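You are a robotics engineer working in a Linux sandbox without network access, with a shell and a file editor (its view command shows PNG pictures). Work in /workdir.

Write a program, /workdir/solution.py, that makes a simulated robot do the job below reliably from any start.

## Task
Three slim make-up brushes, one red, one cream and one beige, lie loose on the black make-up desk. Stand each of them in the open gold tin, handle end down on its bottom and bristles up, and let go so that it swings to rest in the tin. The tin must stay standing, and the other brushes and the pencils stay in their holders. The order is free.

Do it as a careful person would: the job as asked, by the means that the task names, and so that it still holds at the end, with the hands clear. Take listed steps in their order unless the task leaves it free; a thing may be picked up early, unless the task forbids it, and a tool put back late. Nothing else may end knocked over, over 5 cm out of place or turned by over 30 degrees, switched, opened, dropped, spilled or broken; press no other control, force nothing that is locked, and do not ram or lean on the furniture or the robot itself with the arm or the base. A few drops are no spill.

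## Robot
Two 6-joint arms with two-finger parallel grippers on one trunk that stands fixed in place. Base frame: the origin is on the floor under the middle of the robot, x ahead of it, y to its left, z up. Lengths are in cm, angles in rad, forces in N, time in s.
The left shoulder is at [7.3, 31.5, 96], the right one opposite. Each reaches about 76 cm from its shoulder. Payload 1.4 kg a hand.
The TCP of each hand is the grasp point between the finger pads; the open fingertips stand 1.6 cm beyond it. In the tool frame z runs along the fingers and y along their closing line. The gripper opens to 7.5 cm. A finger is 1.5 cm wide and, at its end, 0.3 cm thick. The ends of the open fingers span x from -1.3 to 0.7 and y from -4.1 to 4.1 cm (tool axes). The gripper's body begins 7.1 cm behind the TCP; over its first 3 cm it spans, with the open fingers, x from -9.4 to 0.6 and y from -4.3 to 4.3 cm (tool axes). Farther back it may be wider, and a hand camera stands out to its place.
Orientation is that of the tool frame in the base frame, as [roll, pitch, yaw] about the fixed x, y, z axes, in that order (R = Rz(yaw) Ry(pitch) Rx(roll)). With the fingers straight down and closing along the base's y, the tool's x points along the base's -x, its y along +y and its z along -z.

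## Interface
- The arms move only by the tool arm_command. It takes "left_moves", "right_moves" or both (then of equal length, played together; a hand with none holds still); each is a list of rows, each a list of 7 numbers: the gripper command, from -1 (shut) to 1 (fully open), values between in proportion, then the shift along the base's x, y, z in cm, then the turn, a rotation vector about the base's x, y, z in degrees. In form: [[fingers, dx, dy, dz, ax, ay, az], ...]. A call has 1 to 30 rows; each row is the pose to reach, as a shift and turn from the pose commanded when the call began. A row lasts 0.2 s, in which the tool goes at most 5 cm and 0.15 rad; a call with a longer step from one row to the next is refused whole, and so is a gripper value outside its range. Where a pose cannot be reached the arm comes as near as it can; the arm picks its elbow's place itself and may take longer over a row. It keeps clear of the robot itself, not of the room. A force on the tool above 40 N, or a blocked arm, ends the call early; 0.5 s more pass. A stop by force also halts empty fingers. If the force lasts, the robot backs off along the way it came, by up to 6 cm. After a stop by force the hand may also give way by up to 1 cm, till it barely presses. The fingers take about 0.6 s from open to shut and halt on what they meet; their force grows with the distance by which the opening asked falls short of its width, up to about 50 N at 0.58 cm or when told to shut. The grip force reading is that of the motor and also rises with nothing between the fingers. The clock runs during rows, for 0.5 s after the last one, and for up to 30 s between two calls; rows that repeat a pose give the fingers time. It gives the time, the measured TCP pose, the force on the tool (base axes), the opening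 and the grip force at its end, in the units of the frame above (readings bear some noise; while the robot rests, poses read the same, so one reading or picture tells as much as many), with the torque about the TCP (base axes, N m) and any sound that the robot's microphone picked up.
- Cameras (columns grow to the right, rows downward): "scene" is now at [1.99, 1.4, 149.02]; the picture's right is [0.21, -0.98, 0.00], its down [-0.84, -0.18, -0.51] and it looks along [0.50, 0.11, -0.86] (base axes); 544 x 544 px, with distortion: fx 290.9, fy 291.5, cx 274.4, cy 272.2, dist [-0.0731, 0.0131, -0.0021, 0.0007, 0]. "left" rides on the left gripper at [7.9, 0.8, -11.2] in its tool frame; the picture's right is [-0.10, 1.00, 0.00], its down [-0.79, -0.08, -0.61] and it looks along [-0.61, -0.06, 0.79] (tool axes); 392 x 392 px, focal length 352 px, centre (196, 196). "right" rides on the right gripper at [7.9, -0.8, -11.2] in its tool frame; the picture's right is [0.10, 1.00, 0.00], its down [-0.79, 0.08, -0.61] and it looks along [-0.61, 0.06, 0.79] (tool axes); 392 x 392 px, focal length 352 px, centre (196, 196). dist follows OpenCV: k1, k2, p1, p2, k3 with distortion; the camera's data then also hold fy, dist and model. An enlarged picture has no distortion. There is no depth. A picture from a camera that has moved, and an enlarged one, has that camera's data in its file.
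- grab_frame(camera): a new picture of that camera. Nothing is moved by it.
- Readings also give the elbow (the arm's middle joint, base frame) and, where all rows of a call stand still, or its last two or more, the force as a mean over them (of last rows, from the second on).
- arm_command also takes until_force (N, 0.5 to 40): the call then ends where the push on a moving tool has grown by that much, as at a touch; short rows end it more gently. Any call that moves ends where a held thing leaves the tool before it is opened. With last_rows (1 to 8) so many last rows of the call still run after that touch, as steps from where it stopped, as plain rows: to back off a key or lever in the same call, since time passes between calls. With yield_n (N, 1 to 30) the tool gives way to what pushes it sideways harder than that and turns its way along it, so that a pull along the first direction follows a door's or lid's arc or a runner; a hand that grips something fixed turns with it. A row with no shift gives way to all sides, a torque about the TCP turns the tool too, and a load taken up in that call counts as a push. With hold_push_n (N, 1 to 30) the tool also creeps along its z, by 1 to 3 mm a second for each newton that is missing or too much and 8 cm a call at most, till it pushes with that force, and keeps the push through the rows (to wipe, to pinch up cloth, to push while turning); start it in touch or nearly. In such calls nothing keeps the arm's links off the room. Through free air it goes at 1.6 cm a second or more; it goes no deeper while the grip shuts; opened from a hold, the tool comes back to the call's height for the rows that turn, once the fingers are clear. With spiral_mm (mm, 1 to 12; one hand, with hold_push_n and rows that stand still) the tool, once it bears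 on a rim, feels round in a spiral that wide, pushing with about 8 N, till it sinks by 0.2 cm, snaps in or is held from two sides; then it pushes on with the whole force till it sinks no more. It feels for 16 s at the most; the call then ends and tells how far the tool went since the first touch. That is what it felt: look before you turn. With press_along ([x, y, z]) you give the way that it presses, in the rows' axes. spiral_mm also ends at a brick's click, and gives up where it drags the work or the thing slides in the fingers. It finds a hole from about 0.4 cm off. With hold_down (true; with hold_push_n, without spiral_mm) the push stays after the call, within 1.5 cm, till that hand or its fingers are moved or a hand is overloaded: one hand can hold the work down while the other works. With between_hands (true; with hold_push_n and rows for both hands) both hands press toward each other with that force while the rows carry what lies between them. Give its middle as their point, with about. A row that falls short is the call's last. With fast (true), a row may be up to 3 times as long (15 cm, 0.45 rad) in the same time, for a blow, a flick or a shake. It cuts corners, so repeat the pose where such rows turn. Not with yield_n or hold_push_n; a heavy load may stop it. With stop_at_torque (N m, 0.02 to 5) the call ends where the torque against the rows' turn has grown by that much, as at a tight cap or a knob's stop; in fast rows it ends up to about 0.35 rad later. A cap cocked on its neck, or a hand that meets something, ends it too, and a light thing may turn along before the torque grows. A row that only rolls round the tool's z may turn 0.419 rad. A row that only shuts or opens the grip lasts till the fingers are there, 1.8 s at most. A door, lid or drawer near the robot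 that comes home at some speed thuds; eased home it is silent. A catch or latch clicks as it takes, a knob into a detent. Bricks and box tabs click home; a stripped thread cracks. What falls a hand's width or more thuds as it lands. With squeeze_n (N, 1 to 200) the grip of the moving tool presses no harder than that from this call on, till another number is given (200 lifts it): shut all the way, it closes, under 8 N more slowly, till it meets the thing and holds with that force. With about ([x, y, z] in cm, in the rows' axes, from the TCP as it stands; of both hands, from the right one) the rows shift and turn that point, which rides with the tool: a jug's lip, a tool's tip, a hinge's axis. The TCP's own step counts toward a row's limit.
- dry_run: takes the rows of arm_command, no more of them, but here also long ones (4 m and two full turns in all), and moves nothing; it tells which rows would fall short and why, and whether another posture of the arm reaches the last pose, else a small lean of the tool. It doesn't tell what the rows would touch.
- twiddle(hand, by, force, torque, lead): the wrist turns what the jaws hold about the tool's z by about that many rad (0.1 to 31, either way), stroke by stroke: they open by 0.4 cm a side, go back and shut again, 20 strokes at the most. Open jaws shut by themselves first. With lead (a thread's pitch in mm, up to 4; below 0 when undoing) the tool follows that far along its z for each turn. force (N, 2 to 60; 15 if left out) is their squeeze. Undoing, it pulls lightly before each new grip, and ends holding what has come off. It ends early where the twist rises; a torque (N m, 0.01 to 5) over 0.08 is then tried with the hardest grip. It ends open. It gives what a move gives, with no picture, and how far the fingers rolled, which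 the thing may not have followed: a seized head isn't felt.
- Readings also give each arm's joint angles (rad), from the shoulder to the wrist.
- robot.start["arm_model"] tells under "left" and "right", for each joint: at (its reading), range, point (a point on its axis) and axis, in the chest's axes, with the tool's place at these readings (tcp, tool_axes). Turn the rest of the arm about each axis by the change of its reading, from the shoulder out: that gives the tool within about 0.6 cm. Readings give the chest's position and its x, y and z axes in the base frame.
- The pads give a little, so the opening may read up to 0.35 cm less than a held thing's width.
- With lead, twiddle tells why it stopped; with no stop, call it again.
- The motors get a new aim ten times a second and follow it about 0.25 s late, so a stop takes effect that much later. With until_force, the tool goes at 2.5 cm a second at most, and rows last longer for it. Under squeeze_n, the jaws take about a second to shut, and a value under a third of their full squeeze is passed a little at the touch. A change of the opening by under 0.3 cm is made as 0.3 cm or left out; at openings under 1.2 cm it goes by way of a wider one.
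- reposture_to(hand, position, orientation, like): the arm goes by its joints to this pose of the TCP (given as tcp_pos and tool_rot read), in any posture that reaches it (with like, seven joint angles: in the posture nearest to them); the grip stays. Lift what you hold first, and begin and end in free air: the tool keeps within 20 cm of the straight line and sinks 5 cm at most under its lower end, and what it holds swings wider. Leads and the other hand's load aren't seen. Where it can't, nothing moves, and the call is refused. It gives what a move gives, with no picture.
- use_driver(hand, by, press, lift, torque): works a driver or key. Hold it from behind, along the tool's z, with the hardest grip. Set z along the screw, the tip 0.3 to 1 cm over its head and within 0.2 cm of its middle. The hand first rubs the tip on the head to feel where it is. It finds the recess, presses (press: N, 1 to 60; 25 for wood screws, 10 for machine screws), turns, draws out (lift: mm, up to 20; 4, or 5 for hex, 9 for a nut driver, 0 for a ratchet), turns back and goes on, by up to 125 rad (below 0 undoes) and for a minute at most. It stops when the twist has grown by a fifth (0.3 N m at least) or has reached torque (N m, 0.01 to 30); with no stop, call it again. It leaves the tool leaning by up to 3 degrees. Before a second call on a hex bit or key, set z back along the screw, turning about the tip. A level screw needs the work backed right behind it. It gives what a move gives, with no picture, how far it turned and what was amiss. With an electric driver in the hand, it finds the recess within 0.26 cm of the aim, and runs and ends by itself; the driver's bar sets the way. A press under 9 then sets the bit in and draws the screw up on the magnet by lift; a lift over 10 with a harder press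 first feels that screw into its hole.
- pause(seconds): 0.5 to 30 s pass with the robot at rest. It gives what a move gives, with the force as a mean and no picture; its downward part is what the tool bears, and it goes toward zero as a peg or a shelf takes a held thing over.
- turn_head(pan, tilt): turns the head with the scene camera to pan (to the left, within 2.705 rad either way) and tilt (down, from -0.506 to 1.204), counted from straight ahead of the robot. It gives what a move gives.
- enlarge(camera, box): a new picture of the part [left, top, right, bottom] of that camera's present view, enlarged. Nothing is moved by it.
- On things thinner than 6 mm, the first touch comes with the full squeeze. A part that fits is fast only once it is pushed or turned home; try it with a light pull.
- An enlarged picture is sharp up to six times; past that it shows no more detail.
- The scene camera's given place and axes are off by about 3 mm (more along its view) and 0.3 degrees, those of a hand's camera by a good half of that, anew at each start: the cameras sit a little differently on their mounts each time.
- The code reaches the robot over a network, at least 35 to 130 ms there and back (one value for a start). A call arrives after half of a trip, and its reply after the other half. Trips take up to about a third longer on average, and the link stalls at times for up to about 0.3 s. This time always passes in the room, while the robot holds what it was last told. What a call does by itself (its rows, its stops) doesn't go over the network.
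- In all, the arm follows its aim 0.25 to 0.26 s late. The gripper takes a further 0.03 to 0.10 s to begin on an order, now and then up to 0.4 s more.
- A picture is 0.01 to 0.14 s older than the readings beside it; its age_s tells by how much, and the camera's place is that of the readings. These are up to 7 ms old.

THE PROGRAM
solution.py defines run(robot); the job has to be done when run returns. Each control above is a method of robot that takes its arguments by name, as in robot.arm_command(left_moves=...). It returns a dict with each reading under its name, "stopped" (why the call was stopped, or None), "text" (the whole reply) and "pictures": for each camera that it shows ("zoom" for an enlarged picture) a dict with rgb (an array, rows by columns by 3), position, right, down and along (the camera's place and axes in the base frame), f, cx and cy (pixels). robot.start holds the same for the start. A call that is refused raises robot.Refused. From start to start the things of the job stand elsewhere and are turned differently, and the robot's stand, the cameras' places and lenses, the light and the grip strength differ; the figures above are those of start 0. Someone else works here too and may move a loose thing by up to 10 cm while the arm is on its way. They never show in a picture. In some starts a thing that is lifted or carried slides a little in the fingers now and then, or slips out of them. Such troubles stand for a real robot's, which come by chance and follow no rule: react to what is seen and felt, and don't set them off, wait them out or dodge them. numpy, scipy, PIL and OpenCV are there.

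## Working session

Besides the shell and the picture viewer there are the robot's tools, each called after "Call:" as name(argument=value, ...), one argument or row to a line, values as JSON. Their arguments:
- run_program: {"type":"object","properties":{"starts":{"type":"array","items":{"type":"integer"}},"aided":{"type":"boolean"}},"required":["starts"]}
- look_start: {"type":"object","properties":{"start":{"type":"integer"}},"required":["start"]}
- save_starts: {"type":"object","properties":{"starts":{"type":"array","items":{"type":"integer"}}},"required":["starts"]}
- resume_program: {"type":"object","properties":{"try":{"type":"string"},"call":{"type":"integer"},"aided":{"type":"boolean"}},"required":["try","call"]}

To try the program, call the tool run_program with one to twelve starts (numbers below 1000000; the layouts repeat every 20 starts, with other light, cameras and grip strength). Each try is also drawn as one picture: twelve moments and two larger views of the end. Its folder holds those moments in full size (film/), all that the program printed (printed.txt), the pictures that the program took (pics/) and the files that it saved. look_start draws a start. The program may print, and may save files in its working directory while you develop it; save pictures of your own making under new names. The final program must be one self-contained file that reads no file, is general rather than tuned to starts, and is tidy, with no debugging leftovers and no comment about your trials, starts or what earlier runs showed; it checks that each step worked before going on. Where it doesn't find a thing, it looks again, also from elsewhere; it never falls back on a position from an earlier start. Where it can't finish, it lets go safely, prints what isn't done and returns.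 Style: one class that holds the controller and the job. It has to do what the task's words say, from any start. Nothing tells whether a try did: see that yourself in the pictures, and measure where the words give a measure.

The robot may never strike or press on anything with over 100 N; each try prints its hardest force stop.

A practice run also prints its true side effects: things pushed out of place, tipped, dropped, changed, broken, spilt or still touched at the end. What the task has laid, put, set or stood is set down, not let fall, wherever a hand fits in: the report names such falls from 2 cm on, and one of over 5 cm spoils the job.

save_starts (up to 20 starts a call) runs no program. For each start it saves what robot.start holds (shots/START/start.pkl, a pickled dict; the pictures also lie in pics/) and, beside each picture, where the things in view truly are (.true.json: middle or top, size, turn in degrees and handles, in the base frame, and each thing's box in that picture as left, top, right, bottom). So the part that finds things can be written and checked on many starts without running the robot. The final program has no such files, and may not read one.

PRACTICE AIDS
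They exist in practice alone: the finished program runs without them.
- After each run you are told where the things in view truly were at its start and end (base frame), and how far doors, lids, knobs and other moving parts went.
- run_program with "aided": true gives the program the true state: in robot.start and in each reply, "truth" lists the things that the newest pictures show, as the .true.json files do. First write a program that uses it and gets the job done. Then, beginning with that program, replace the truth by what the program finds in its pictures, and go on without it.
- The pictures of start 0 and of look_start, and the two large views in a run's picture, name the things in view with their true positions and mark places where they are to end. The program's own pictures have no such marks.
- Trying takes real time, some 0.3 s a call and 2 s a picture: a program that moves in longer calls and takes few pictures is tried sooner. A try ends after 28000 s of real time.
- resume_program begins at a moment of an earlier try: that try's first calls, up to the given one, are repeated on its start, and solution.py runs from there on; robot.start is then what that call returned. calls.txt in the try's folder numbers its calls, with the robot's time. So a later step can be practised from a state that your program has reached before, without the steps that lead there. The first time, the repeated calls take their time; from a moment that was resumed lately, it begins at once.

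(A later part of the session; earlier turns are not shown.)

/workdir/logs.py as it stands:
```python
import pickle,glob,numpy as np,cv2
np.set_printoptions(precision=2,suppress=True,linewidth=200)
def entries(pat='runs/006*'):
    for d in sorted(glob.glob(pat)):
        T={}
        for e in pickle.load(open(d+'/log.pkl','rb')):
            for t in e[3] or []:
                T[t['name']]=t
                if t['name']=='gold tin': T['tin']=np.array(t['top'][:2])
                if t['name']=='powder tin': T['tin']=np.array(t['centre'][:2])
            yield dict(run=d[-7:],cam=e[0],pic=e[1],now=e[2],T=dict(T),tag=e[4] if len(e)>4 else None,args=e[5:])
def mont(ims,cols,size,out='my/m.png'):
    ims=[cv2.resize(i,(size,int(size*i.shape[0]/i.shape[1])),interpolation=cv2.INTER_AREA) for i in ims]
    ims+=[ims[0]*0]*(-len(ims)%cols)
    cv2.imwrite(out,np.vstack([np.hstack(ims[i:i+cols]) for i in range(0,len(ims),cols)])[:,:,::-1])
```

Call:
run_program(
  starts=[1020,1021,1022,1023,1024,1025,1026,1027,1028,1029],
)

```text
start 1020: the program ran to its end; ended at 200 s after 184 calls; force stops 0; side effects: none; picture: runs/026_start1020/film.png
truly, at the start (base frame, cm): blending brush middle [51.1, 24.2, 74.5], turned 0.0 degrees; gold tin top [66.0, 13.8, 74.4], turned 48.0 degrees; brow brush middle [52.0, 4.0, 74.5], turned 0.0 degrees; eyeshadow brush middle [44.6, 13.4, 74.5], turned 0.0 degrees; foundation cap middle [44.9, -14.1, 83.0], turned 8.0 degrees; body balm jar middle [56.3, 45.4, 77.6], turned 0.0 degrees; perfume cap middle [41.2, -19.2, 78.6], turned 20.0 degrees; foundation bottle middle [44.9, -14.1, 78.3], turned 8.0 degrees; face mist pump middle [45.4, -25.6, 87.3], slid to -0.0 (shut 0.0, open 0.5); perfume bottle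 middle [41.2, -19.2, 75.9], turned 20.0 degrees; contour brush middle [55.6, 58.5, 82.2], turned 2.0 degrees; face mist bottle middle [45.4, -25.6, 79.9], turned -8.0 degrees; powder tin middle [66.0, 13.8, 78.1], turned 48.0 degrees; brush holder middle [50.9, 60.6, 78.2], turned 8.0 degrees; kabuki brush middle [51.2, -21.7, 77.5], turned 0.0 degrees; string light button middle [6.1, 47.2, 109.2], slid to -0.0 (shut 0.0, open 0.3)
truly, at the end (base frame, cm): blending brush middle [68.7, 13.9, 82.6], turned 59.0 degrees; gold tin top [66.4, 13.9, 74.4], turned 47.0 degrees; brow brush middle [67.5, 12.4, 81.8], turned 22.0 degrees; eyeshadow brush middle [68.2, 13.1, 81.9], turned 68.0 degrees; string light button middle [6.1, 47.2, 109.2], slid to -0.0 (shut 0.0, open 0.3); face mist pump middle [45.4, -25.6, 87.3], slid to -0.0 (shut 0.0, open 0.5); perfume cap middle [41.2, -19.2, 78.6], turned 20.0 degrees; face mist bottle middle [45.4, -25.6, 79.9], turned -8.0 degrees; foundation cap middle [44.9, -14.1, 83.0], turned 8.0 degrees; perfume bottle middle [41.2, -19.2, 75.9], turned 20.0 degrees; blush brush middle [49.3, 63.2, 82.7], turned -1.0 degrees; powder compact lid middle [44.1, -34.2, 75.4], turned to -0.0 degrees (shut 0.0, open 125.0); powder compact middle [44.1, -34.2, 74.5], turned 10.0 degrees; foundation bottle middle [44.9, -14.1, 78.3], turned 8.0 degrees; kabuki brush middle [51.2, -21.7, 77.5], turned 0.0 degrees; blotting paper pack middle [48.4, -30.4, 74.2], turned 28.0 degrees
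truly, parts that move: face mist pump slides from 0 (shut) to 5 (open) mm: -0 at the start, -0 to -0 on the way, -0 at the end; string light button slides from 0 (shut) to 3 (open) mm: -0 at the start, -0 to -0 on the way, -0 at the end; powder compact lid turns from 0 (shut) to 125 (open) degrees: -0 at the start, -0 to -0 on the way, -0 at the end; bulb mirror button slides from 0 (shut) to 3 (open) mm: -0 at the start, -0 to -0 on the way, -0 at the end; far tower top drawer slides from 0 (shut) to 270 (open) mm: 0 at the start, 0 to 0 on the way, 0 at the end
All three brushes stand in the tin.

start 1021: the program ran to its end; ended at 238 s after 219 calls; force stops 0; side effects: none; picture: runs/026_start1021/film.png
truly, at the start (base frame, cm): blending brush middle [51.1, 24.2, 74.5], turned 0.0 degrees; gold tin top [65.2, 12.0, 74.4], turned 162.0 degrees; brow brush middle [52.0, 4.0, 74.5], turned 0.0 degrees; eyeshadow brush middle [44.6, 13.4, 74.5], turned 0.0 degrees; foundation cap middle [44.9, -14.1, 83.0], turned 8.0 degrees; foundation bottle middle [44.9, -14.1, 78.3], turned 8.0 degrees; perfume cap middle [41.2, -19.2, 78.6], turned 20.0 degrees; perfume bottle middle [41.2, -19.2, 75.9], turned 20.0 degrees; face mist bottle middle [45.4, -25.6, 79.9], turned -8.0 degrees; kabuki brush middle [51.2, -21.7, 77.5], turned 0.0 degrees; lash glue box middle [56.8, -15.5, 75.0], turned 5.0 degrees; powder brush middle [66.0, -0.7, 82.7], turned 2.0 degrees; blotting paper pack middle [48.4, -30.4, 74.2], turned 28.0 degrees; powder compact lid middle [44.1, -34.2, 75.4], turned to -0.0 degrees (shut 0.0, open 125.0); powder compact middle [44.1, -34.2, 74.5], turned 10.0 degrees; cheek brush middle [69.4, -1.0, 81.2], turned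 0.0 degrees
truly, at the end (base frame, cm): blending brush middle [67.6, 12.4, 82.6], turned 71.0 degrees; gold tin top [65.3, 12.0, 74.4], turned 162.0 degrees; brow brush middle [66.8, 10.6, 81.8], turned -39.0 degrees; eyeshadow brush middle [67.2, 11.5, 81.9], turned 78.0 degrees; string light button middle [6.1, 47.2, 109.2], slid to -0.0 (shut 0.0, open 0.3); face mist pump middle [45.4, -25.6, 87.3], slid to -0.0 (shut 0.0, open 0.5); perfume cap middle [41.2, -19.2, 78.6], turned 20.0 degrees; face mist bottle middle [45.4, -25.6, 79.9], turned -8.0 degrees; foundation cap middle [44.9, -14.1, 83.0], turned 8.0 degrees; blush brush middle [49.3, 63.2, 82.7], turned -1.0 degrees; perfume bottle middle [41.2, -19.2, 75.9], turned 20.0 degrees; powder compact lid middle [44.1, -34.2, 75.4], turned to -0.0 degrees (shut 0.0, open 125.0); powder compact middle [44.1, -34.2, 74.5], turned 10.0 degrees; foundation bottle middle [44.9, -14.1, 78.3], turned 8.0 degrees; eyeshadow palette lid middle [38.1, 71.3, 75.4], turned to -0.0 degrees (shut 0.0, open 125.0); contour brush middle [55.6, 58.5, 82.2], turned 2.0 degrees
truly, parts that move: powder compact lid turns from 0 (shut) to 125 (open) degrees: -0 at the start, -0 to -0 on the way, -0 at the end; string light button slides from 0 (shut) to 3 (open) mm: -0 at the start, -0 to -0 on the way, -0 at the end; eyeshadow palette lid turns from 0 (shut) to 125 (open) degrees: -0 at the start, -0 to -0 on the way, -0 at the end; bulb mirror button slides from 0 (shut) to 3 (open) mm: -0 at the start, -0 to -0 on the way, -0 at the end; far tower top drawer slides from 0 (shut) to 270 (open) mm: 0 at the start, 0 to 0 on the way, 0 at the end; face mist pump slides from 0 (shut) to 5 (open) mm: -0 at the start, -0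 to -0 on the way, -0 at the end
Setback: the brush is not under the hand.
All three brushes stand in the tin.

start 1022: the program ran to its end; ended at 211 s after 191 calls; force stops 0; side effects: none; picture: runs/026_start1022/film.png
truly, at the start (base frame, cm): blending brush middle [46.1, 19.2, 74.5], turned 0.0 degrees; gold tin top [55.9, 27.7, 74.4], turned 149.0 degrees; brow brush middle [47.0, -1.0, 74.5], turned 0.0 degrees; eyeshadow brush middle [39.6, 8.4, 74.5], turned 0.0 degrees; foundation cap middle [39.9, -19.1, 83.0], turned 8.0 degrees; foundation bottle middle [39.9, -19.1, 78.3], turned 8.0 degrees; perfume cap middle [36.2, -24.2, 78.6], turned 20.0 degrees; face mist pump middle [40.4, -30.6, 87.3], slid to -0.0 (shut 0.0, open 0.5); perfume bottle middle [36.2, -24.2, 75.9], turned 20.0 degrees; powder tin middle [55.9, 27.7, 78.1], turned 149.0 degrees; powder brush middle [61.0, -5.7, 82.7], turned 2.0 degrees; body balm jar middle [51.3, 40.4, 77.6], turned 0.0 degrees; face mist bottle middle [40.4, -30.6, 79.9], turned -8.0 degrees; kabuki brush middle [46.2, -26.7, 77.5], turned 0.0 degrees; lash glue box middle [51.8, -20.5, 75.0], turned 5.0 degrees; contour brush middle [50.6, 53.5, 82.2], turned 2.0 degrees
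truly, at the end (base frame, cm): blending brush middle [58.1, 28.9, 82.5], turned 92.0 degrees; gold tin top [56.1, 27.7, 74.4], turned 149.0 degrees; brow brush middle [58.0, 26.9, 81.9], turned 63.0 degrees; eyeshadow brush middle [58.1, 27.9, 81.8], turned 97.0 degrees; face mist pump middle [40.4, -30.6, 87.3], slid to -0.0 (shut 0.0, open 0.5); foundation cap middle [39.9, -19.1, 83.0], turned 8.0 degrees; perfume cap middle [36.2, -24.2, 78.6], turned 20.0 degrees; blush brush middle [44.3, 58.2, 82.7], turned -1.0 degrees; string light button middle [1.1, 42.2, 109.2], slid to -0.0 (shut 0.0, open 0.3); face mist bottle middle [40.4, -30.6, 79.9], turned -8.0 degrees; perfume bottle middle [36.2, -24.2, 75.9], turned 20.0 degrees; foundation bottle middle [39.9, -19.1, 78.3], turned 8.0 degrees; powder compact lid middle [39.1, -39.2, 75.4], turned to -0.0 degrees (shut 0.0, open 125.0); contour brush middle [50.6, 53.5, 82.2], turned 2.0 degrees; kabuki brush middle [46.2, -26.7, 77.5], turned 0.0 degrees; fan brush middle [50.1, 59.2, 83.4], turned -2.0 degrees
truly, parts that move: face mist pump slides from 0 (shut) to 5 (open) mm: -0 at the start, -0 to -0 on the way, -0 at the end; string light button slides from 0 (shut) to 3 (open) mm: -0 at the start, -0 to -0 on the way, -0 at the end; eyeshadow palette lid turns from 0 (shut) to 125 (open) degrees: -0 at the start, -0 to -0 on the way, -0 at the end; powder compact lid turns from 0 (shut) to 125 (open) degrees: -0 at the start, -0 to -0 on the way, -0 at the end; bulb mirror button slides from 0 (shut) to 3 (open) mm: -0 at the start, -0 to -0 on the way, -0 at the end; near tower top drawer slides from 0 (shut) to 270 (open) mm: 0 at the start, 0 to 0 on the way, 0 at the end
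All three brushes stand in the tin.

start 1023: the program ran to its end; ended at 253 s after 220 calls; force stops 0; side effects: none; picture: runs/026_start1023/film.png
truly, at the start (base frame, cm): blending brush middle [46.1, 19.2, 74.5], turned 0.0 degrees; gold tin top [54.6, 14.4, 74.4], turned 2.0 degrees; brow brush middle [47.0, -1.0, 74.5], turned 0.0 degrees; eyeshadow brush middle [39.6, 8.4, 74.5], turned 0.0 degrees; foundation cap middle [39.9, -19.1, 83.0], turned 8.0 degrees; body balm jar lid middle [51.3, 40.4, 80.5], turned 0.0 degrees; powder tin middle [54.6, 14.4, 78.1], turned 2.0 degrees; body balm jar middle [51.3, 40.4, 77.6], turned 0.0 degrees; foundation bottle middle [39.9, -19.1, 78.3], turned 8.0 degrees; perfume cap middle [36.2, -24.2, 78.6], turned 20.0 degrees; face mist pump middle [40.4, -30.6, 87.3], slid to -0.0 (shut 0.0, open 0.5); perfume bottle middle [36.2, -24.2, 75.9], turned 20.0 degrees; contour brush middle [50.6, 53.5, 82.2], turned 2.0 degrees; face mist bottle middle [40.4, -30.6, 79.9], turned -8.0 degrees; kabuki brush middle [46.2, -26.7, 77.5], turned 0.0 degrees; blush brush middle [44.3, 58.2, 82.7], turned -1.0 degrees
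truly, at the end (base frame, cm): blending brush middle [57.3, 14.3, 82.4], turned 81.0 degrees; brow brush middle [56.2, 12.7, 81.9], turned 104.0 degrees; eyeshadow brush middle [56.8, 13.5, 81.9], turned 87.0 degrees; face mist pump middle [40.4, -30.6, 87.3], slid to -0.0 (shut 0.0, open 0.5); foundation cap middle [39.9, -19.1, 83.0], turned 8.0 degrees; perfume cap middle [36.2, -24.2, 78.6], turned 20.0 degrees; blush brush middle [44.3, 58.2, 82.7], turned -1.0 degrees; string light button middle [1.1, 42.2, 109.2], slid to -0.0 (shut 0.0, open 0.3); face mist bottle middle [40.4, -30.6, 79.9], turned -8.0 degrees; perfume bottle middle [36.2, -24.2, 75.9], turned 20.0 degrees; foundation bottle middle [39.9, -19.1, 78.3], turned 8.0 degrees; contour brush middle [50.6, 53.5, 82.2], turned 2.0 degrees; powder compact lid middle [39.1, -39.2, 75.4], turned to -0.0 degrees (shut 0.0, open 125.0); fan brush middle [50.1, 59.2, 83.4], turned -2.0 degrees; kabuki brush middle [46.2, -26.7, 77.5], turned 0.0 degrees; eyeshadow palette lid middle [33.1, 66.3, 75.4], turned to -0.0 degrees (shut 0.0, open 125.0)
truly, parts that move: face mist pump slides from 0 (shut) to 5 (open) mm: -0 at the start, -0 to -0 on the way, -0 at the end; string light button slides from 0 (shut) to 3 (open) mm: -0 at the start, -0 to -0 on the way, -0 at the end; powder compact lid turns from 0 (shut) to 125 (open) degrees: -0 at the start, -0 to -0 on the way, -0 at the end; bulb mirror button slides from 0 (shut) to 3 (open) mm: -0 at the start, -0 to -0 on the way, -0 at the end; far tower top drawer slides from 0 (shut) to 270 (open) mm: 0 at the start, 0 to 0 on the way, 0 at the end; near tower top drawer slides from 0 (shut) to 270 (open) mm: 0 at the start, 0 to 0 on the way, 0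 at the end; eyeshadow palette lid turns from 0 (shut) to 125 (open) degrees: -0 at the start, -0 to -0 on the way, -0 at the end
All three brushes stand in the tin.

start 1024: the program ran to its end; ended at 205 s after 199 calls; force stops 0; side effects: none; picture: runs/026_start1024/film.png
truly, at the start (base frame, cm): blending brush middle [46.1, 24.2, 74.5], turned 0.0 degrees; gold tin top [56.9, 21.5, 74.4], turned 94.0 degrees; brow brush middle [47.0, 4.0, 74.5], turned 0.0 degrees; eyeshadow brush middle [39.6, 13.4, 74.5], turned 0.0 degrees; foundation cap middle [39.9, -14.1, 83.0], turned 8.0 degrees; foundation bottle middle [39.9, -14.1, 78.3], turned 8.0 degrees; perfume cap middle [36.2, -19.2, 78.6], turned 20.0 degrees; body balm jar lid middle [51.3, 45.4, 80.5], turned 0.0 degrees; perfume bottle middle [36.2, -19.2, 75.9], turned 20.0 degrees; body balm jar middle [51.3, 45.4, 77.6], turned 0.0 degrees; powder tin middle [56.9, 21.5, 78.1], turned 94.0 degrees; face mist bottle middle [40.4, -25.6, 79.9], turned -8.0 degrees; kabuki brush middle [46.2, -21.7, 77.5], turned 0.0 degrees; contour brush middle [50.6, 58.5, 82.2], turned 2.0 degrees; powder brush middle [61.0, -0.7, 82.7], turned 2.0 degrees; lash glue box middle [51.8, -15.5, 75.0], turned 5.0 degrees
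truly, at the end (base frame, cm): blending brush middle [59.4, 21.8, 82.5], turned 118.0 degrees; gold tin top [57.2, 21.4, 74.4], turned 94.0 degrees; brow brush middle [58.7, 20.1, 81.9], turned 121.0 degrees; eyeshadow brush middle [59.2, 20.9, 81.9], turned 83.0 degrees; face mist pump middle [40.4, -25.6, 87.3], slid to -0.0 (shut 0.0, open 0.5); perfume cap middle [36.2, -19.2, 78.6], turned 20.0 degrees; face mist bottle middle [40.4, -25.6, 79.9], turned -8.0 degrees; foundation cap middle [39.9, -14.1, 83.0], turned 8.0 degrees; blush brush middle [44.3, 63.2, 82.7], turned -1.0 degrees; perfume bottle middle [36.2, -19.2, 75.9], turned 20.0 degrees; powder compact lid middle [39.1, -34.2, 75.4], turned to -0.0 degrees (shut 0.0, open 125.0); powder compact middle [39.1, -34.2, 74.5], turned 10.0 degrees; foundation bottle middle [39.9, -14.1, 78.3], turned 8.0 degrees; contour brush middle [50.6, 58.5, 82.2], turned 2.0 degrees; kabuki brush middle [46.2, -21.7, 77.5], turned 0.0 degrees; lipstick cap middle [48.8, -26.1, 79.4], turned 0.0 degrees
truly, parts that move: face mist pump slides from 0 (shut) to 5 (open) mm: -0 at the start, -0 to -0 on the way, -0 at the end; powder compact lid turns from 0 (shut) to 125 (open) degrees: -0 at the start, -0 to -0 on the way, -0 at the end; bulb mirror button slides from 0 (shut) to 3 (open) mm: -0 at the start, -0 to -0 on the way, -0 at the end
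All three brushes stand in the tin.

start 1025: the program ran to its end; ended at 241 s after 219 calls; force stops 0; side effects: none; picture: runs/026_start1025/film.png
truly, at the start (base frame, cm): blending brush middle [46.1, 24.2, 74.5], turned 0.0 degrees; gold tin top [53.6, 18.6, 74.4], turned 33.0 degrees; brow brush middle [47.0, 4.0, 74.5], turned 0.0 degrees; eyeshadow brush middle [39.6, 13.4, 74.5], turned 0.0 degrees; foundation cap middle [39.9, -14.1, 83.0], turned 8.0 degrees; foundation bottle middle [39.9, -14.1, 78.3], turned 8.0 degrees; perfume cap middle [36.2, -19.2, 78.6], turned 20.0 degrees; perfume bottle middle [36.2, -19.2, 75.9], turned 20.0 degrees; face mist bottle middle [40.4, -25.6, 79.9], turned -8.0 degrees; body balm jar lid middle [51.3, 45.4, 80.5], turned 0.0 degrees; powder tin middle [53.6, 18.6, 78.1], turned 33.0 degrees; kabuki brush middle [46.2, -21.7, 77.5], turned 0.0 degrees; powder brush middle [61.0, -0.7, 82.7], turned 2.0 degrees; body balm jar middle [51.3, 45.4, 77.6], turned 0.0 degrees; lash glue box middle [51.8, -15.5, 75.0], turned 5.0 degrees; contour brush middle [50.6, 58.5, 82.2], turned 2.0 degrees
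truly, at the end (base frame, cm): blending brush middle [56.7, 18.3, 82.4], turned 53.0 degrees; brow brush middle [55.5, 16.7, 82.0], turned 69.0 degrees; eyeshadow brush middle [56.1, 17.5, 81.9], turned 80.0 degrees; face mist pump middle [40.4, -25.6, 87.3], slid to -0.0 (shut 0.0, open 0.5); perfume cap middle [36.2, -19.2, 78.6], turned 20.0 degrees; face mist bottle middle [40.4, -25.6, 79.9], turned -8.0 degrees; foundation cap middle [39.9, -14.1, 83.0], turned 8.0 degrees; blush brush middle [44.3, 63.2, 82.7], turned -1.0 degrees; perfume bottle middle [36.2, -19.2, 75.9], turned 20.0 degrees; powder compact lid middle [39.1, -34.2, 75.4], turned to -0.0 degrees (shut 0.0, open 125.0); powder compact middle [39.1, -34.2, 74.5], turned 10.0 degrees; foundation bottle middle [39.9, -14.1, 78.3], turned 8.0 degrees; contour brush middle [50.6, 58.5, 82.2], turned 2.0 degrees; kabuki brush middle [46.2, -21.7, 77.5], turned 0.0 degrees; lipstick cap middle [48.8, -26.1, 79.4], turned 0.0 degrees; mascara wand middle [52.2, -26.0, 81.9], turned 0.0 degrees
truly, parts that move: face mist pump slides from 0 (shut) to 5 (open) mm: -0 at the start, -0 to -0 on the way, -0 at the end; powder compact lid turns from 0 (shut) to 125 (open) degrees: -0 at the start, -0 to -0 on the way, -0 at the end; bulb mirror button slides from 0 (shut) to 3 (open) mm: -0 at the start, -0 to -0 on the way, -0 at the end; far tower top drawer slides from 0 (shut) to 270 (open) mm: 0 at the start, 0 to 0 on the way, 0 at the end
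All three brushes stand in the tin.

start 1026: the program ran to its end; ended at 227 s after 210 calls; force stops 0; side effects: none; picture: runs/026_start1026/film.png
truly, at the start (base frame, cm): blending brush middle [46.1, 24.2, 74.5], turned 0.0 degrees; gold tin top [53.4, 13.8, 74.4], turned -46.0 degrees; brow brush middle [47.0, 4.0, 74.5], turned 0.0 degrees; eyeshadow brush middle [39.6, 13.4, 74.5], turned 0.0 degrees; foundation cap middle [39.9, -14.1, 83.0], turned 8.0 degrees; foundation bottle middle [39.9, -14.1, 78.3], turned 8.0 degrees; perfume cap middle [36.2, -19.2, 78.6], turned 20.0 degrees; perfume bottle middle [36.2, -19.2, 75.9], turned 20.0 degrees; face mist pump middle [40.4, -25.6, 87.3], slid to -0.0 (shut 0.0, open 0.5); face mist bottle middle [40.4, -25.6, 79.9], turned -8.0 degrees; kabuki brush middle [46.2, -21.7, 77.5], turned 0.0 degrees; lash glue box middle [51.8, -15.5, 75.0], turned 5.0 degrees; powder brush middle [61.0, -0.7, 82.7], turned 2.0 degrees; lipstick cap middle [48.8, -26.1, 79.4], turned 0.0 degrees; body balm jar lid middle [51.3, 45.4, 80.5], turned 0.0 degrees; powder tin middle [53.4, 13.8, 78.1], turned -46.0 degrees
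truly, at the end (base frame, cm): blending brush middle [56.3, 13.3, 82.5], turned 97.0 degrees; brow brush middle [55.0, 11.9, 81.9], turned 102.0 degrees; eyeshadow brush middle [55.7, 12.6, 81.9], turned 79.0 degrees; face mist pump middle [40.4, -25.6, 87.3], slid to -0.0 (shut 0.0, open 0.5); string light button middle [1.1, 47.2, 109.2], slid to -0.0 (shut 0.0, open 0.3); perfume cap middle [36.2, -19.2, 78.6], turned 20.0 degrees; face mist bottle middle [40.4, -25.6, 79.9], turned -8.0 degrees; foundation cap middle [39.9, -14.1, 83.0], turned 8.0 degrees; blush brush middle [44.3, 63.2, 82.7], turned -1.0 degrees; perfume bottle middle [36.2, -19.2, 75.9], turned 20.0 degrees; powder compact lid middle [39.1, -34.2, 75.4], turned to -0.0 degrees (shut 0.0, open 125.0); powder compact middle [39.1, -34.2, 74.5], turned 10.0 degrees; foundation bottle middle [39.9, -14.1, 78.3], turned 8.0 degrees; contour brush middle [50.6, 58.5, 82.2], turned 2.0 degrees; kabuki brush middle [46.2, -21.7, 77.5], turned 0.0 degrees; lipstick cap middle [48.8, -26.1, 79.4], turned 0.0 degrees
truly, parts that move: face mist pump slides from 0 (shut) to 5 (open) mm: -0 at the start, -0 to -0 on the way, -0 at the end; string light button slides from 0 (shut) to 3 (open) mm: -0 at the start, -0 to -0 on the way, -0 at the end; powder compact lid turns from 0 (shut) to 125 (open) degrees: -0 at the start, -0 to -0 on the way, -0 at the end; bulb mirror button slides from 0 (shut) to 3 (open) mm: -0 at the start, -0 to -0 on the way, -0 at the end; far tower top drawer slides from 0 (shut) to 270 (open) mm: 0 at the start, 0 to 0 on the way, 0 at the end
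All three brushes stand in the tin.

start 1027: the program ran to its end; ended at 208 s after 196 calls; force stops 0; side effects: none; picture: runs/026_start1027/film.png
truly, at the start (base frame, cm): blending brush middle [46.1, 24.2, 74.5], turned 0.0 degrees; gold tin top [57.9, 19.4, 74.4], turned -96.0 degrees; brow brush middle [47.0, 4.0, 74.5], turned 0.0 degrees; eyeshadow brush middle [39.6, 13.4, 74.5], turned 0.0 degrees; foundation cap middle [39.9, -14.1, 83.0], turned 8.0 degrees; foundation bottle middle [39.9, -14.1, 78.3], turned 8.0 degrees; perfume cap middle [36.2, -19.2, 78.6], turned 20.0 degrees; perfume bottle middle [36.2, -19.2, 75.9], turned 20.0 degrees; face mist bottle middle [40.4, -25.6, 79.9], turned -8.0 degrees; kabuki brush middle [46.2, -21.7, 77.5], turned 0.0 degrees; lash glue box middle [51.8, -15.5, 75.0], turned 5.0 degrees; body balm jar lid middle [51.3, 45.4, 80.5], turned 0.0 degrees; powder tin middle [57.9, 19.4, 78.1], turned -96.0 degrees; body balm jar middle [51.3, 45.4, 77.6], turned 0.0 degrees; blotting paper pack middle [43.4, -30.4, 74.2], turned 28.0 degrees; powder compact lid middle [39.1, -34.2, 75.4], turned to -0.0 degrees (shut 0.0, open 125.0)
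truly, at the end (base frame, cm): blending brush middle [60.7, 19.8, 82.4], turned 84.0 degrees; gold tin top [58.4, 19.3, 74.4], turned -96.0 degrees; brow brush middle [59.9, 18.0, 81.9], turned -147.0 degrees; eyeshadow brush middle [60.3, 18.9, 81.9], turned 96.0 degrees; face mist pump middle [40.4, -25.6, 87.3], slid to -0.0 (shut 0.0, open 0.5); string light button middle [1.1, 47.2, 109.2], slid to -0.0 (shut 0.0, open 0.3); perfume cap middle [36.2, -19.2, 78.6], turned 20.0 degrees; face mist bottle middle [40.4, -25.6, 79.9], turned -8.0 degrees; foundation cap middle [39.9, -14.1, 83.0], turned 8.0 degrees; blush brush middle [44.3, 63.2, 82.7], turned -1.0 degrees; perfume bottle middle [36.2, -19.2, 75.9], turned 20.0 degrees; powder compact lid middle [39.1, -34.2, 75.4], turned to -0.0 degrees (shut 0.0, open 125.0); powder compact middle [39.1, -34.2, 74.5], turned 10.0 degrees; foundation bottle middle [39.9, -14.1, 78.3], turned 8.0 degrees; contour brush middle [50.6, 58.5, 82.2], turned 2.0 degrees; kabuki brush middle [46.2, -21.7, 77.5], turned 0.0 degrees
truly, parts that move: powder compact lid turns from 0 (shut) to 125 (open) degrees: -0 at the start, -0 to -0 on the way, -0 at the end; face mist pump slides from 0 (shut) to 5 (open) mm: -0 at the start, -0 to -0 on the way, -0 at the end; string light button slides from 0 (shut) to 3 (open) mm: -0 at the start, -0 to -0 on the way, -0 at the end; bulb mirror button slides from 0 (shut) to 3 (open) mm: -0 at the start, -0 to -0 on the way, -0 at the end; far tower top drawer slides from 0 (shut) to 270 (open) mm: 0 at the start, 0 to 0 on the way, 0 at the end
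All three brushes stand in the tin.

start 1028: the program ran to its end; ended at 223 s after 206 calls; force stops 0; side effects: none; picture: runs/026_start1028/film.png
truly, at the start (base frame, cm): blending brush middle [46.1, 24.2, 74.5], turned 0.0 degrees; gold tin top [56.0, 13.3, 74.4], turned 165.0 degrees; brow brush middle [47.0, 4.0, 74.5], turned 0.0 degrees; eyeshadow brush middle [39.6, 13.4, 74.5], turned 0.0 degrees; foundation cap middle [39.9, -14.1, 83.0], turned 8.0 degrees; foundation bottle middle [39.9, -14.1, 78.3], turned 8.0 degrees; perfume cap middle [36.2, -19.2, 78.6], turned 20.0 degrees; perfume bottle middle [36.2, -19.2, 75.9], turned 20.0 degrees; face mist pump middle [40.4, -25.6, 87.3], slid to -0.0 (shut 0.0, open 0.5); face mist bottle middle [40.4, -25.6, 79.9], turned -8.0 degrees; kabuki brush middle [46.2, -21.7, 77.5], turned 0.0 degrees; lash glue box middle [51.8, -15.5, 75.0], turned 5.0 degrees; powder brush middle [61.0, -0.7, 82.7], turned 2.0 degrees; lipstick cap middle [48.8, -26.1, 79.4], turned 0.0 degrees; body balm jar lid middle [51.3, 45.4, 80.5], turned 0.0 degrees; powder tin middle [56.0, 13.3, 78.1], turned 165.0 degrees
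truly, at the end (base frame, cm): blending brush middle [58.7, 13.6, 82.5], turned 110.0 degrees; brow brush middle [57.9, 11.8, 81.9], turned 114.0 degrees; eyeshadow brush middle [58.4, 12.6, 81.9], turned 108.0 degrees; face mist pump middle [40.4, -25.6, 87.3], slid to -0.0 (shut 0.0, open 0.5); perfume cap middle [36.2, -19.2, 78.6], turned 20.0 degrees; face mist bottle middle [40.4, -25.6, 79.9], turned -8.0 degrees; foundation cap middle [39.9, -14.1, 83.0], turned 8.0 degrees; blush brush middle [44.3, 63.2, 82.7], turned -1.0 degrees; perfume bottle middle [36.2, -19.2, 75.9], turned 20.0 degrees; powder compact lid middle [39.1, -34.2, 75.4], turned to -0.0 degrees (shut 0.0, open 125.0); powder compact middle [39.1, -34.2, 74.5], turned 10.0 degrees; foundation bottle middle [39.9, -14.1, 78.3], turned 8.0 degrees; contour brush middle [50.6, 58.5, 82.2], turned 2.0 degrees; kabuki brush middle [46.2, -21.7, 77.5], turned 0.0 degrees; lipstick cap middle [48.8, -26.1, 79.4], turned 0.0 degrees; mascara wand middle [52.2, -26.0, 81.9], turned 0.0 degrees
truly, parts that move: face mist pump slides from 0 (shut) to 5 (open) mm: -0 at the start, -0 to -0 on the way, -0 at the end; powder compact lid turns from 0 (shut) to 125 (open) degrees: -0 at the start, -0 to -0 on the way, -0 at the end; bulb mirror button slides from 0 (shut) to 3 (open) mm: -0 at the start, -0 to -0 on the way, -0 at the end; far tower top drawer slides from 0 (shut) to 270 (open) mm: 0 at the start, 0 to 0 on the way, 0 at the end
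Setback: the brush is not under the hand.
All three brushes stand in the tin.

start 1029: the program ran to its end; ended at 239 s after 204 calls; force stops 0; side effects: none; picture: runs/026_start1029/film.png
truly, at the start (base frame, cm): blending brush middle [51.1, 24.2, 74.5], turned 0.0 degrees; gold tin top [65.1, 15.0, 74.4], turned -120.0 degrees; brow brush middle [52.0, 4.0, 74.5], turned 0.0 degrees; eyeshadow brush middle [44.6, 13.4, 74.5], turned 0.0 degrees; foundation cap middle [44.9, -14.1, 83.0], turned 8.0 degrees; perfume cap middle [41.2, -19.2, 78.6], turned 20.0 degrees; foundation bottle middle [44.9, -14.1, 78.3], turned 8.0 degrees; perfume bottle middle [41.2, -19.2, 75.9], turned 20.0 degrees; face mist bottle middle [45.4, -25.6, 79.9], turned -8.0 degrees; kabuki brush middle [51.2, -21.7, 77.5], turned 0.0 degrees; lash glue box middle [56.8, -15.5, 75.0], turned 5.0 degrees; powder brush middle [66.0, -0.7, 82.7], turned 2.0 degrees; blotting paper pack middle [48.4, -30.4, 74.2], turned 28.0 degrees; powder compact lid middle [44.1, -34.2, 75.4], turned to -0.0 degrees (shut 0.0, open 125.0); powder compact middle [44.1, -34.2, 74.5], turned 10.0 degrees; body balm jar lid middle [56.3, 45.4, 80.5], turned 0.0 degrees
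truly, at the end (base frame, cm): blending brush middle [67.5, 15.5, 82.6], turned 78.0 degrees; gold tin top [65.3, 15.0, 74.4], turned -120.0 degrees; brow brush middle [66.8, 13.7, 81.8], turned 89.0 degrees; eyeshadow brush middle [67.3, 14.6, 81.9], turned 84.0 degrees; face mist pump middle [45.4, -25.6, 87.3], slid to -0.0 (shut 0.0, open 0.5); perfume cap middle [41.2, -19.2, 78.6], turned 20.0 degrees; face mist bottle middle [45.4, -25.6, 79.9], turned -8.0 degrees; foundation cap middle [44.9, -14.1, 83.0], turned 8.0 degrees; blush brush middle [49.3, 63.2, 82.7], turned -1.0 degrees; perfume bottle middle [41.2, -19.2, 75.9], turned 20.0 degrees; powder compact lid middle [44.1, -34.2, 75.4], turned to -0.0 degrees (shut 0.0, open 125.0); powder compact middle [44.1, -34.2, 74.5], turned 10.0 degrees; foundation bottle middle [44.9, -14.1, 78.3], turned 8.0 degrees; eyeshadow palette lid middle [38.1, 71.3, 75.4], turned to -0.0 degrees (shut 0.0, open 125.0); blotting paper pack middle [48.4, -30.4, 74.2], turned 28.0 degrees; kabuki brush middle [51.2, -21.7, 77.5], turned 0.0 degrees
truly, parts that move: powder compact lid turns from 0 (shut) to 125 (open) degrees: -0 at the start, -0 to -0 on the way, -0 at the end; eyeshadow palette lid turns from 0 (shut) to 125 (open) degrees: -0 at the start, -0 to -0 on the way, -0 at the end; bulb mirror button slides from 0 (shut) to 3 (open) mm: -0 at the start, -0 to -0 on the way, -0 at the end; far tower top drawer slides from 0 (shut) to 270 (open) mm: 0 at the start, 0 to 0 on the way, 0 at the end; face mist pump slides from 0 (shut) to 5 (open) mm: -0 at the start, -0 to -0 on the way, -0 at the end
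Setback: the brush does not lie where it was seen.
All three brushes stand in the tin.
```

```bash
cd /workdir && cat /tmp/e.py; echo ------; cat /tmp/mv.py; echo ------; python /tmp/e.py '026*'; ls my | head -30
```

```text
import sys,glob,cv2,numpy as np; sys.path.insert(0,'.')
from logs import mont
out=[]
for d in sorted(glob.glob('runs/'+sys.argv[1])):
    f=sorted(glob.glob(d+'/pics/*zoom*.png'))[-1]
    im=cv2.imread(f)[70:400,110:440,::-1].copy(); im=cv2.resize(im,(240,240),interpolation=cv2.INTER_AREA); cv2.putText(im,d[14:],(3,14),0,.5,(0,255,0),1); out.append(im)
mont(out,5,240)
------
import sys,glob,cv2,json,numpy as np; sys.path.insert(0,'.')
from prog import *
for d in sorted(glob.glob('runs/'+sys.argv[1])):
    if 'Setback' not in open(d+'/printed.txt').read(): continue
    print(d[14:],end=': '); k=0
    for f in sorted(glob.glob(d+'/pics/*.png')):
        if 'zoom' not in f: k+=1; continue
        p=json.load(open(f[:-3]+'json'))
        if p['f']>800: continue
        p['rgb']=cv2.imread(f)[:,:,::-1]; v=make_view(p); t=find_tin(v)
        print('<%d>'%k,' '.join('%.0f,%.0f'%tuple(b.butt[:2]) for b in find_brushes(v,t,level(t-[7,31,0]))),end=' '); k=0
    print()
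------
all0.png
all1.png
m.png
m1014.png
p3.png
reg.png
reg2.png
side.png
t110.png
t111.png
```

View /workdir/my/m.png

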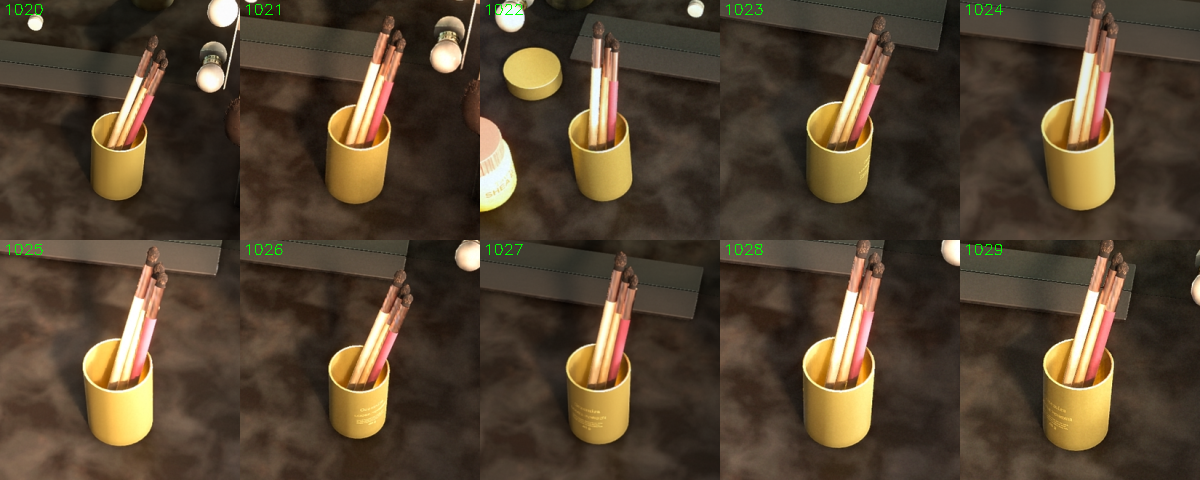

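```bash
cd /workdir && python /tmp/mv.py '026*'; cmp solution.py final_v2.py && echo same
```

```text
1021: <4> 52,12 45,22 51,33 <6> 52,12 51,33 <7> 52,12 <3> 51,22 <2> 56,25 <6>  
1028: <4> 47,13 39,22 46,34 <2> 47,13 34,25 46,34 <6> 47,13 46,34 <6> 47,13 <3> 48,21 <6>  
1029: <4> 44,22 52,12 51,33 <6> 52,12 51,33 <6> 52,12 <2> 50,17 <3> 50,22 <6>  
same
```

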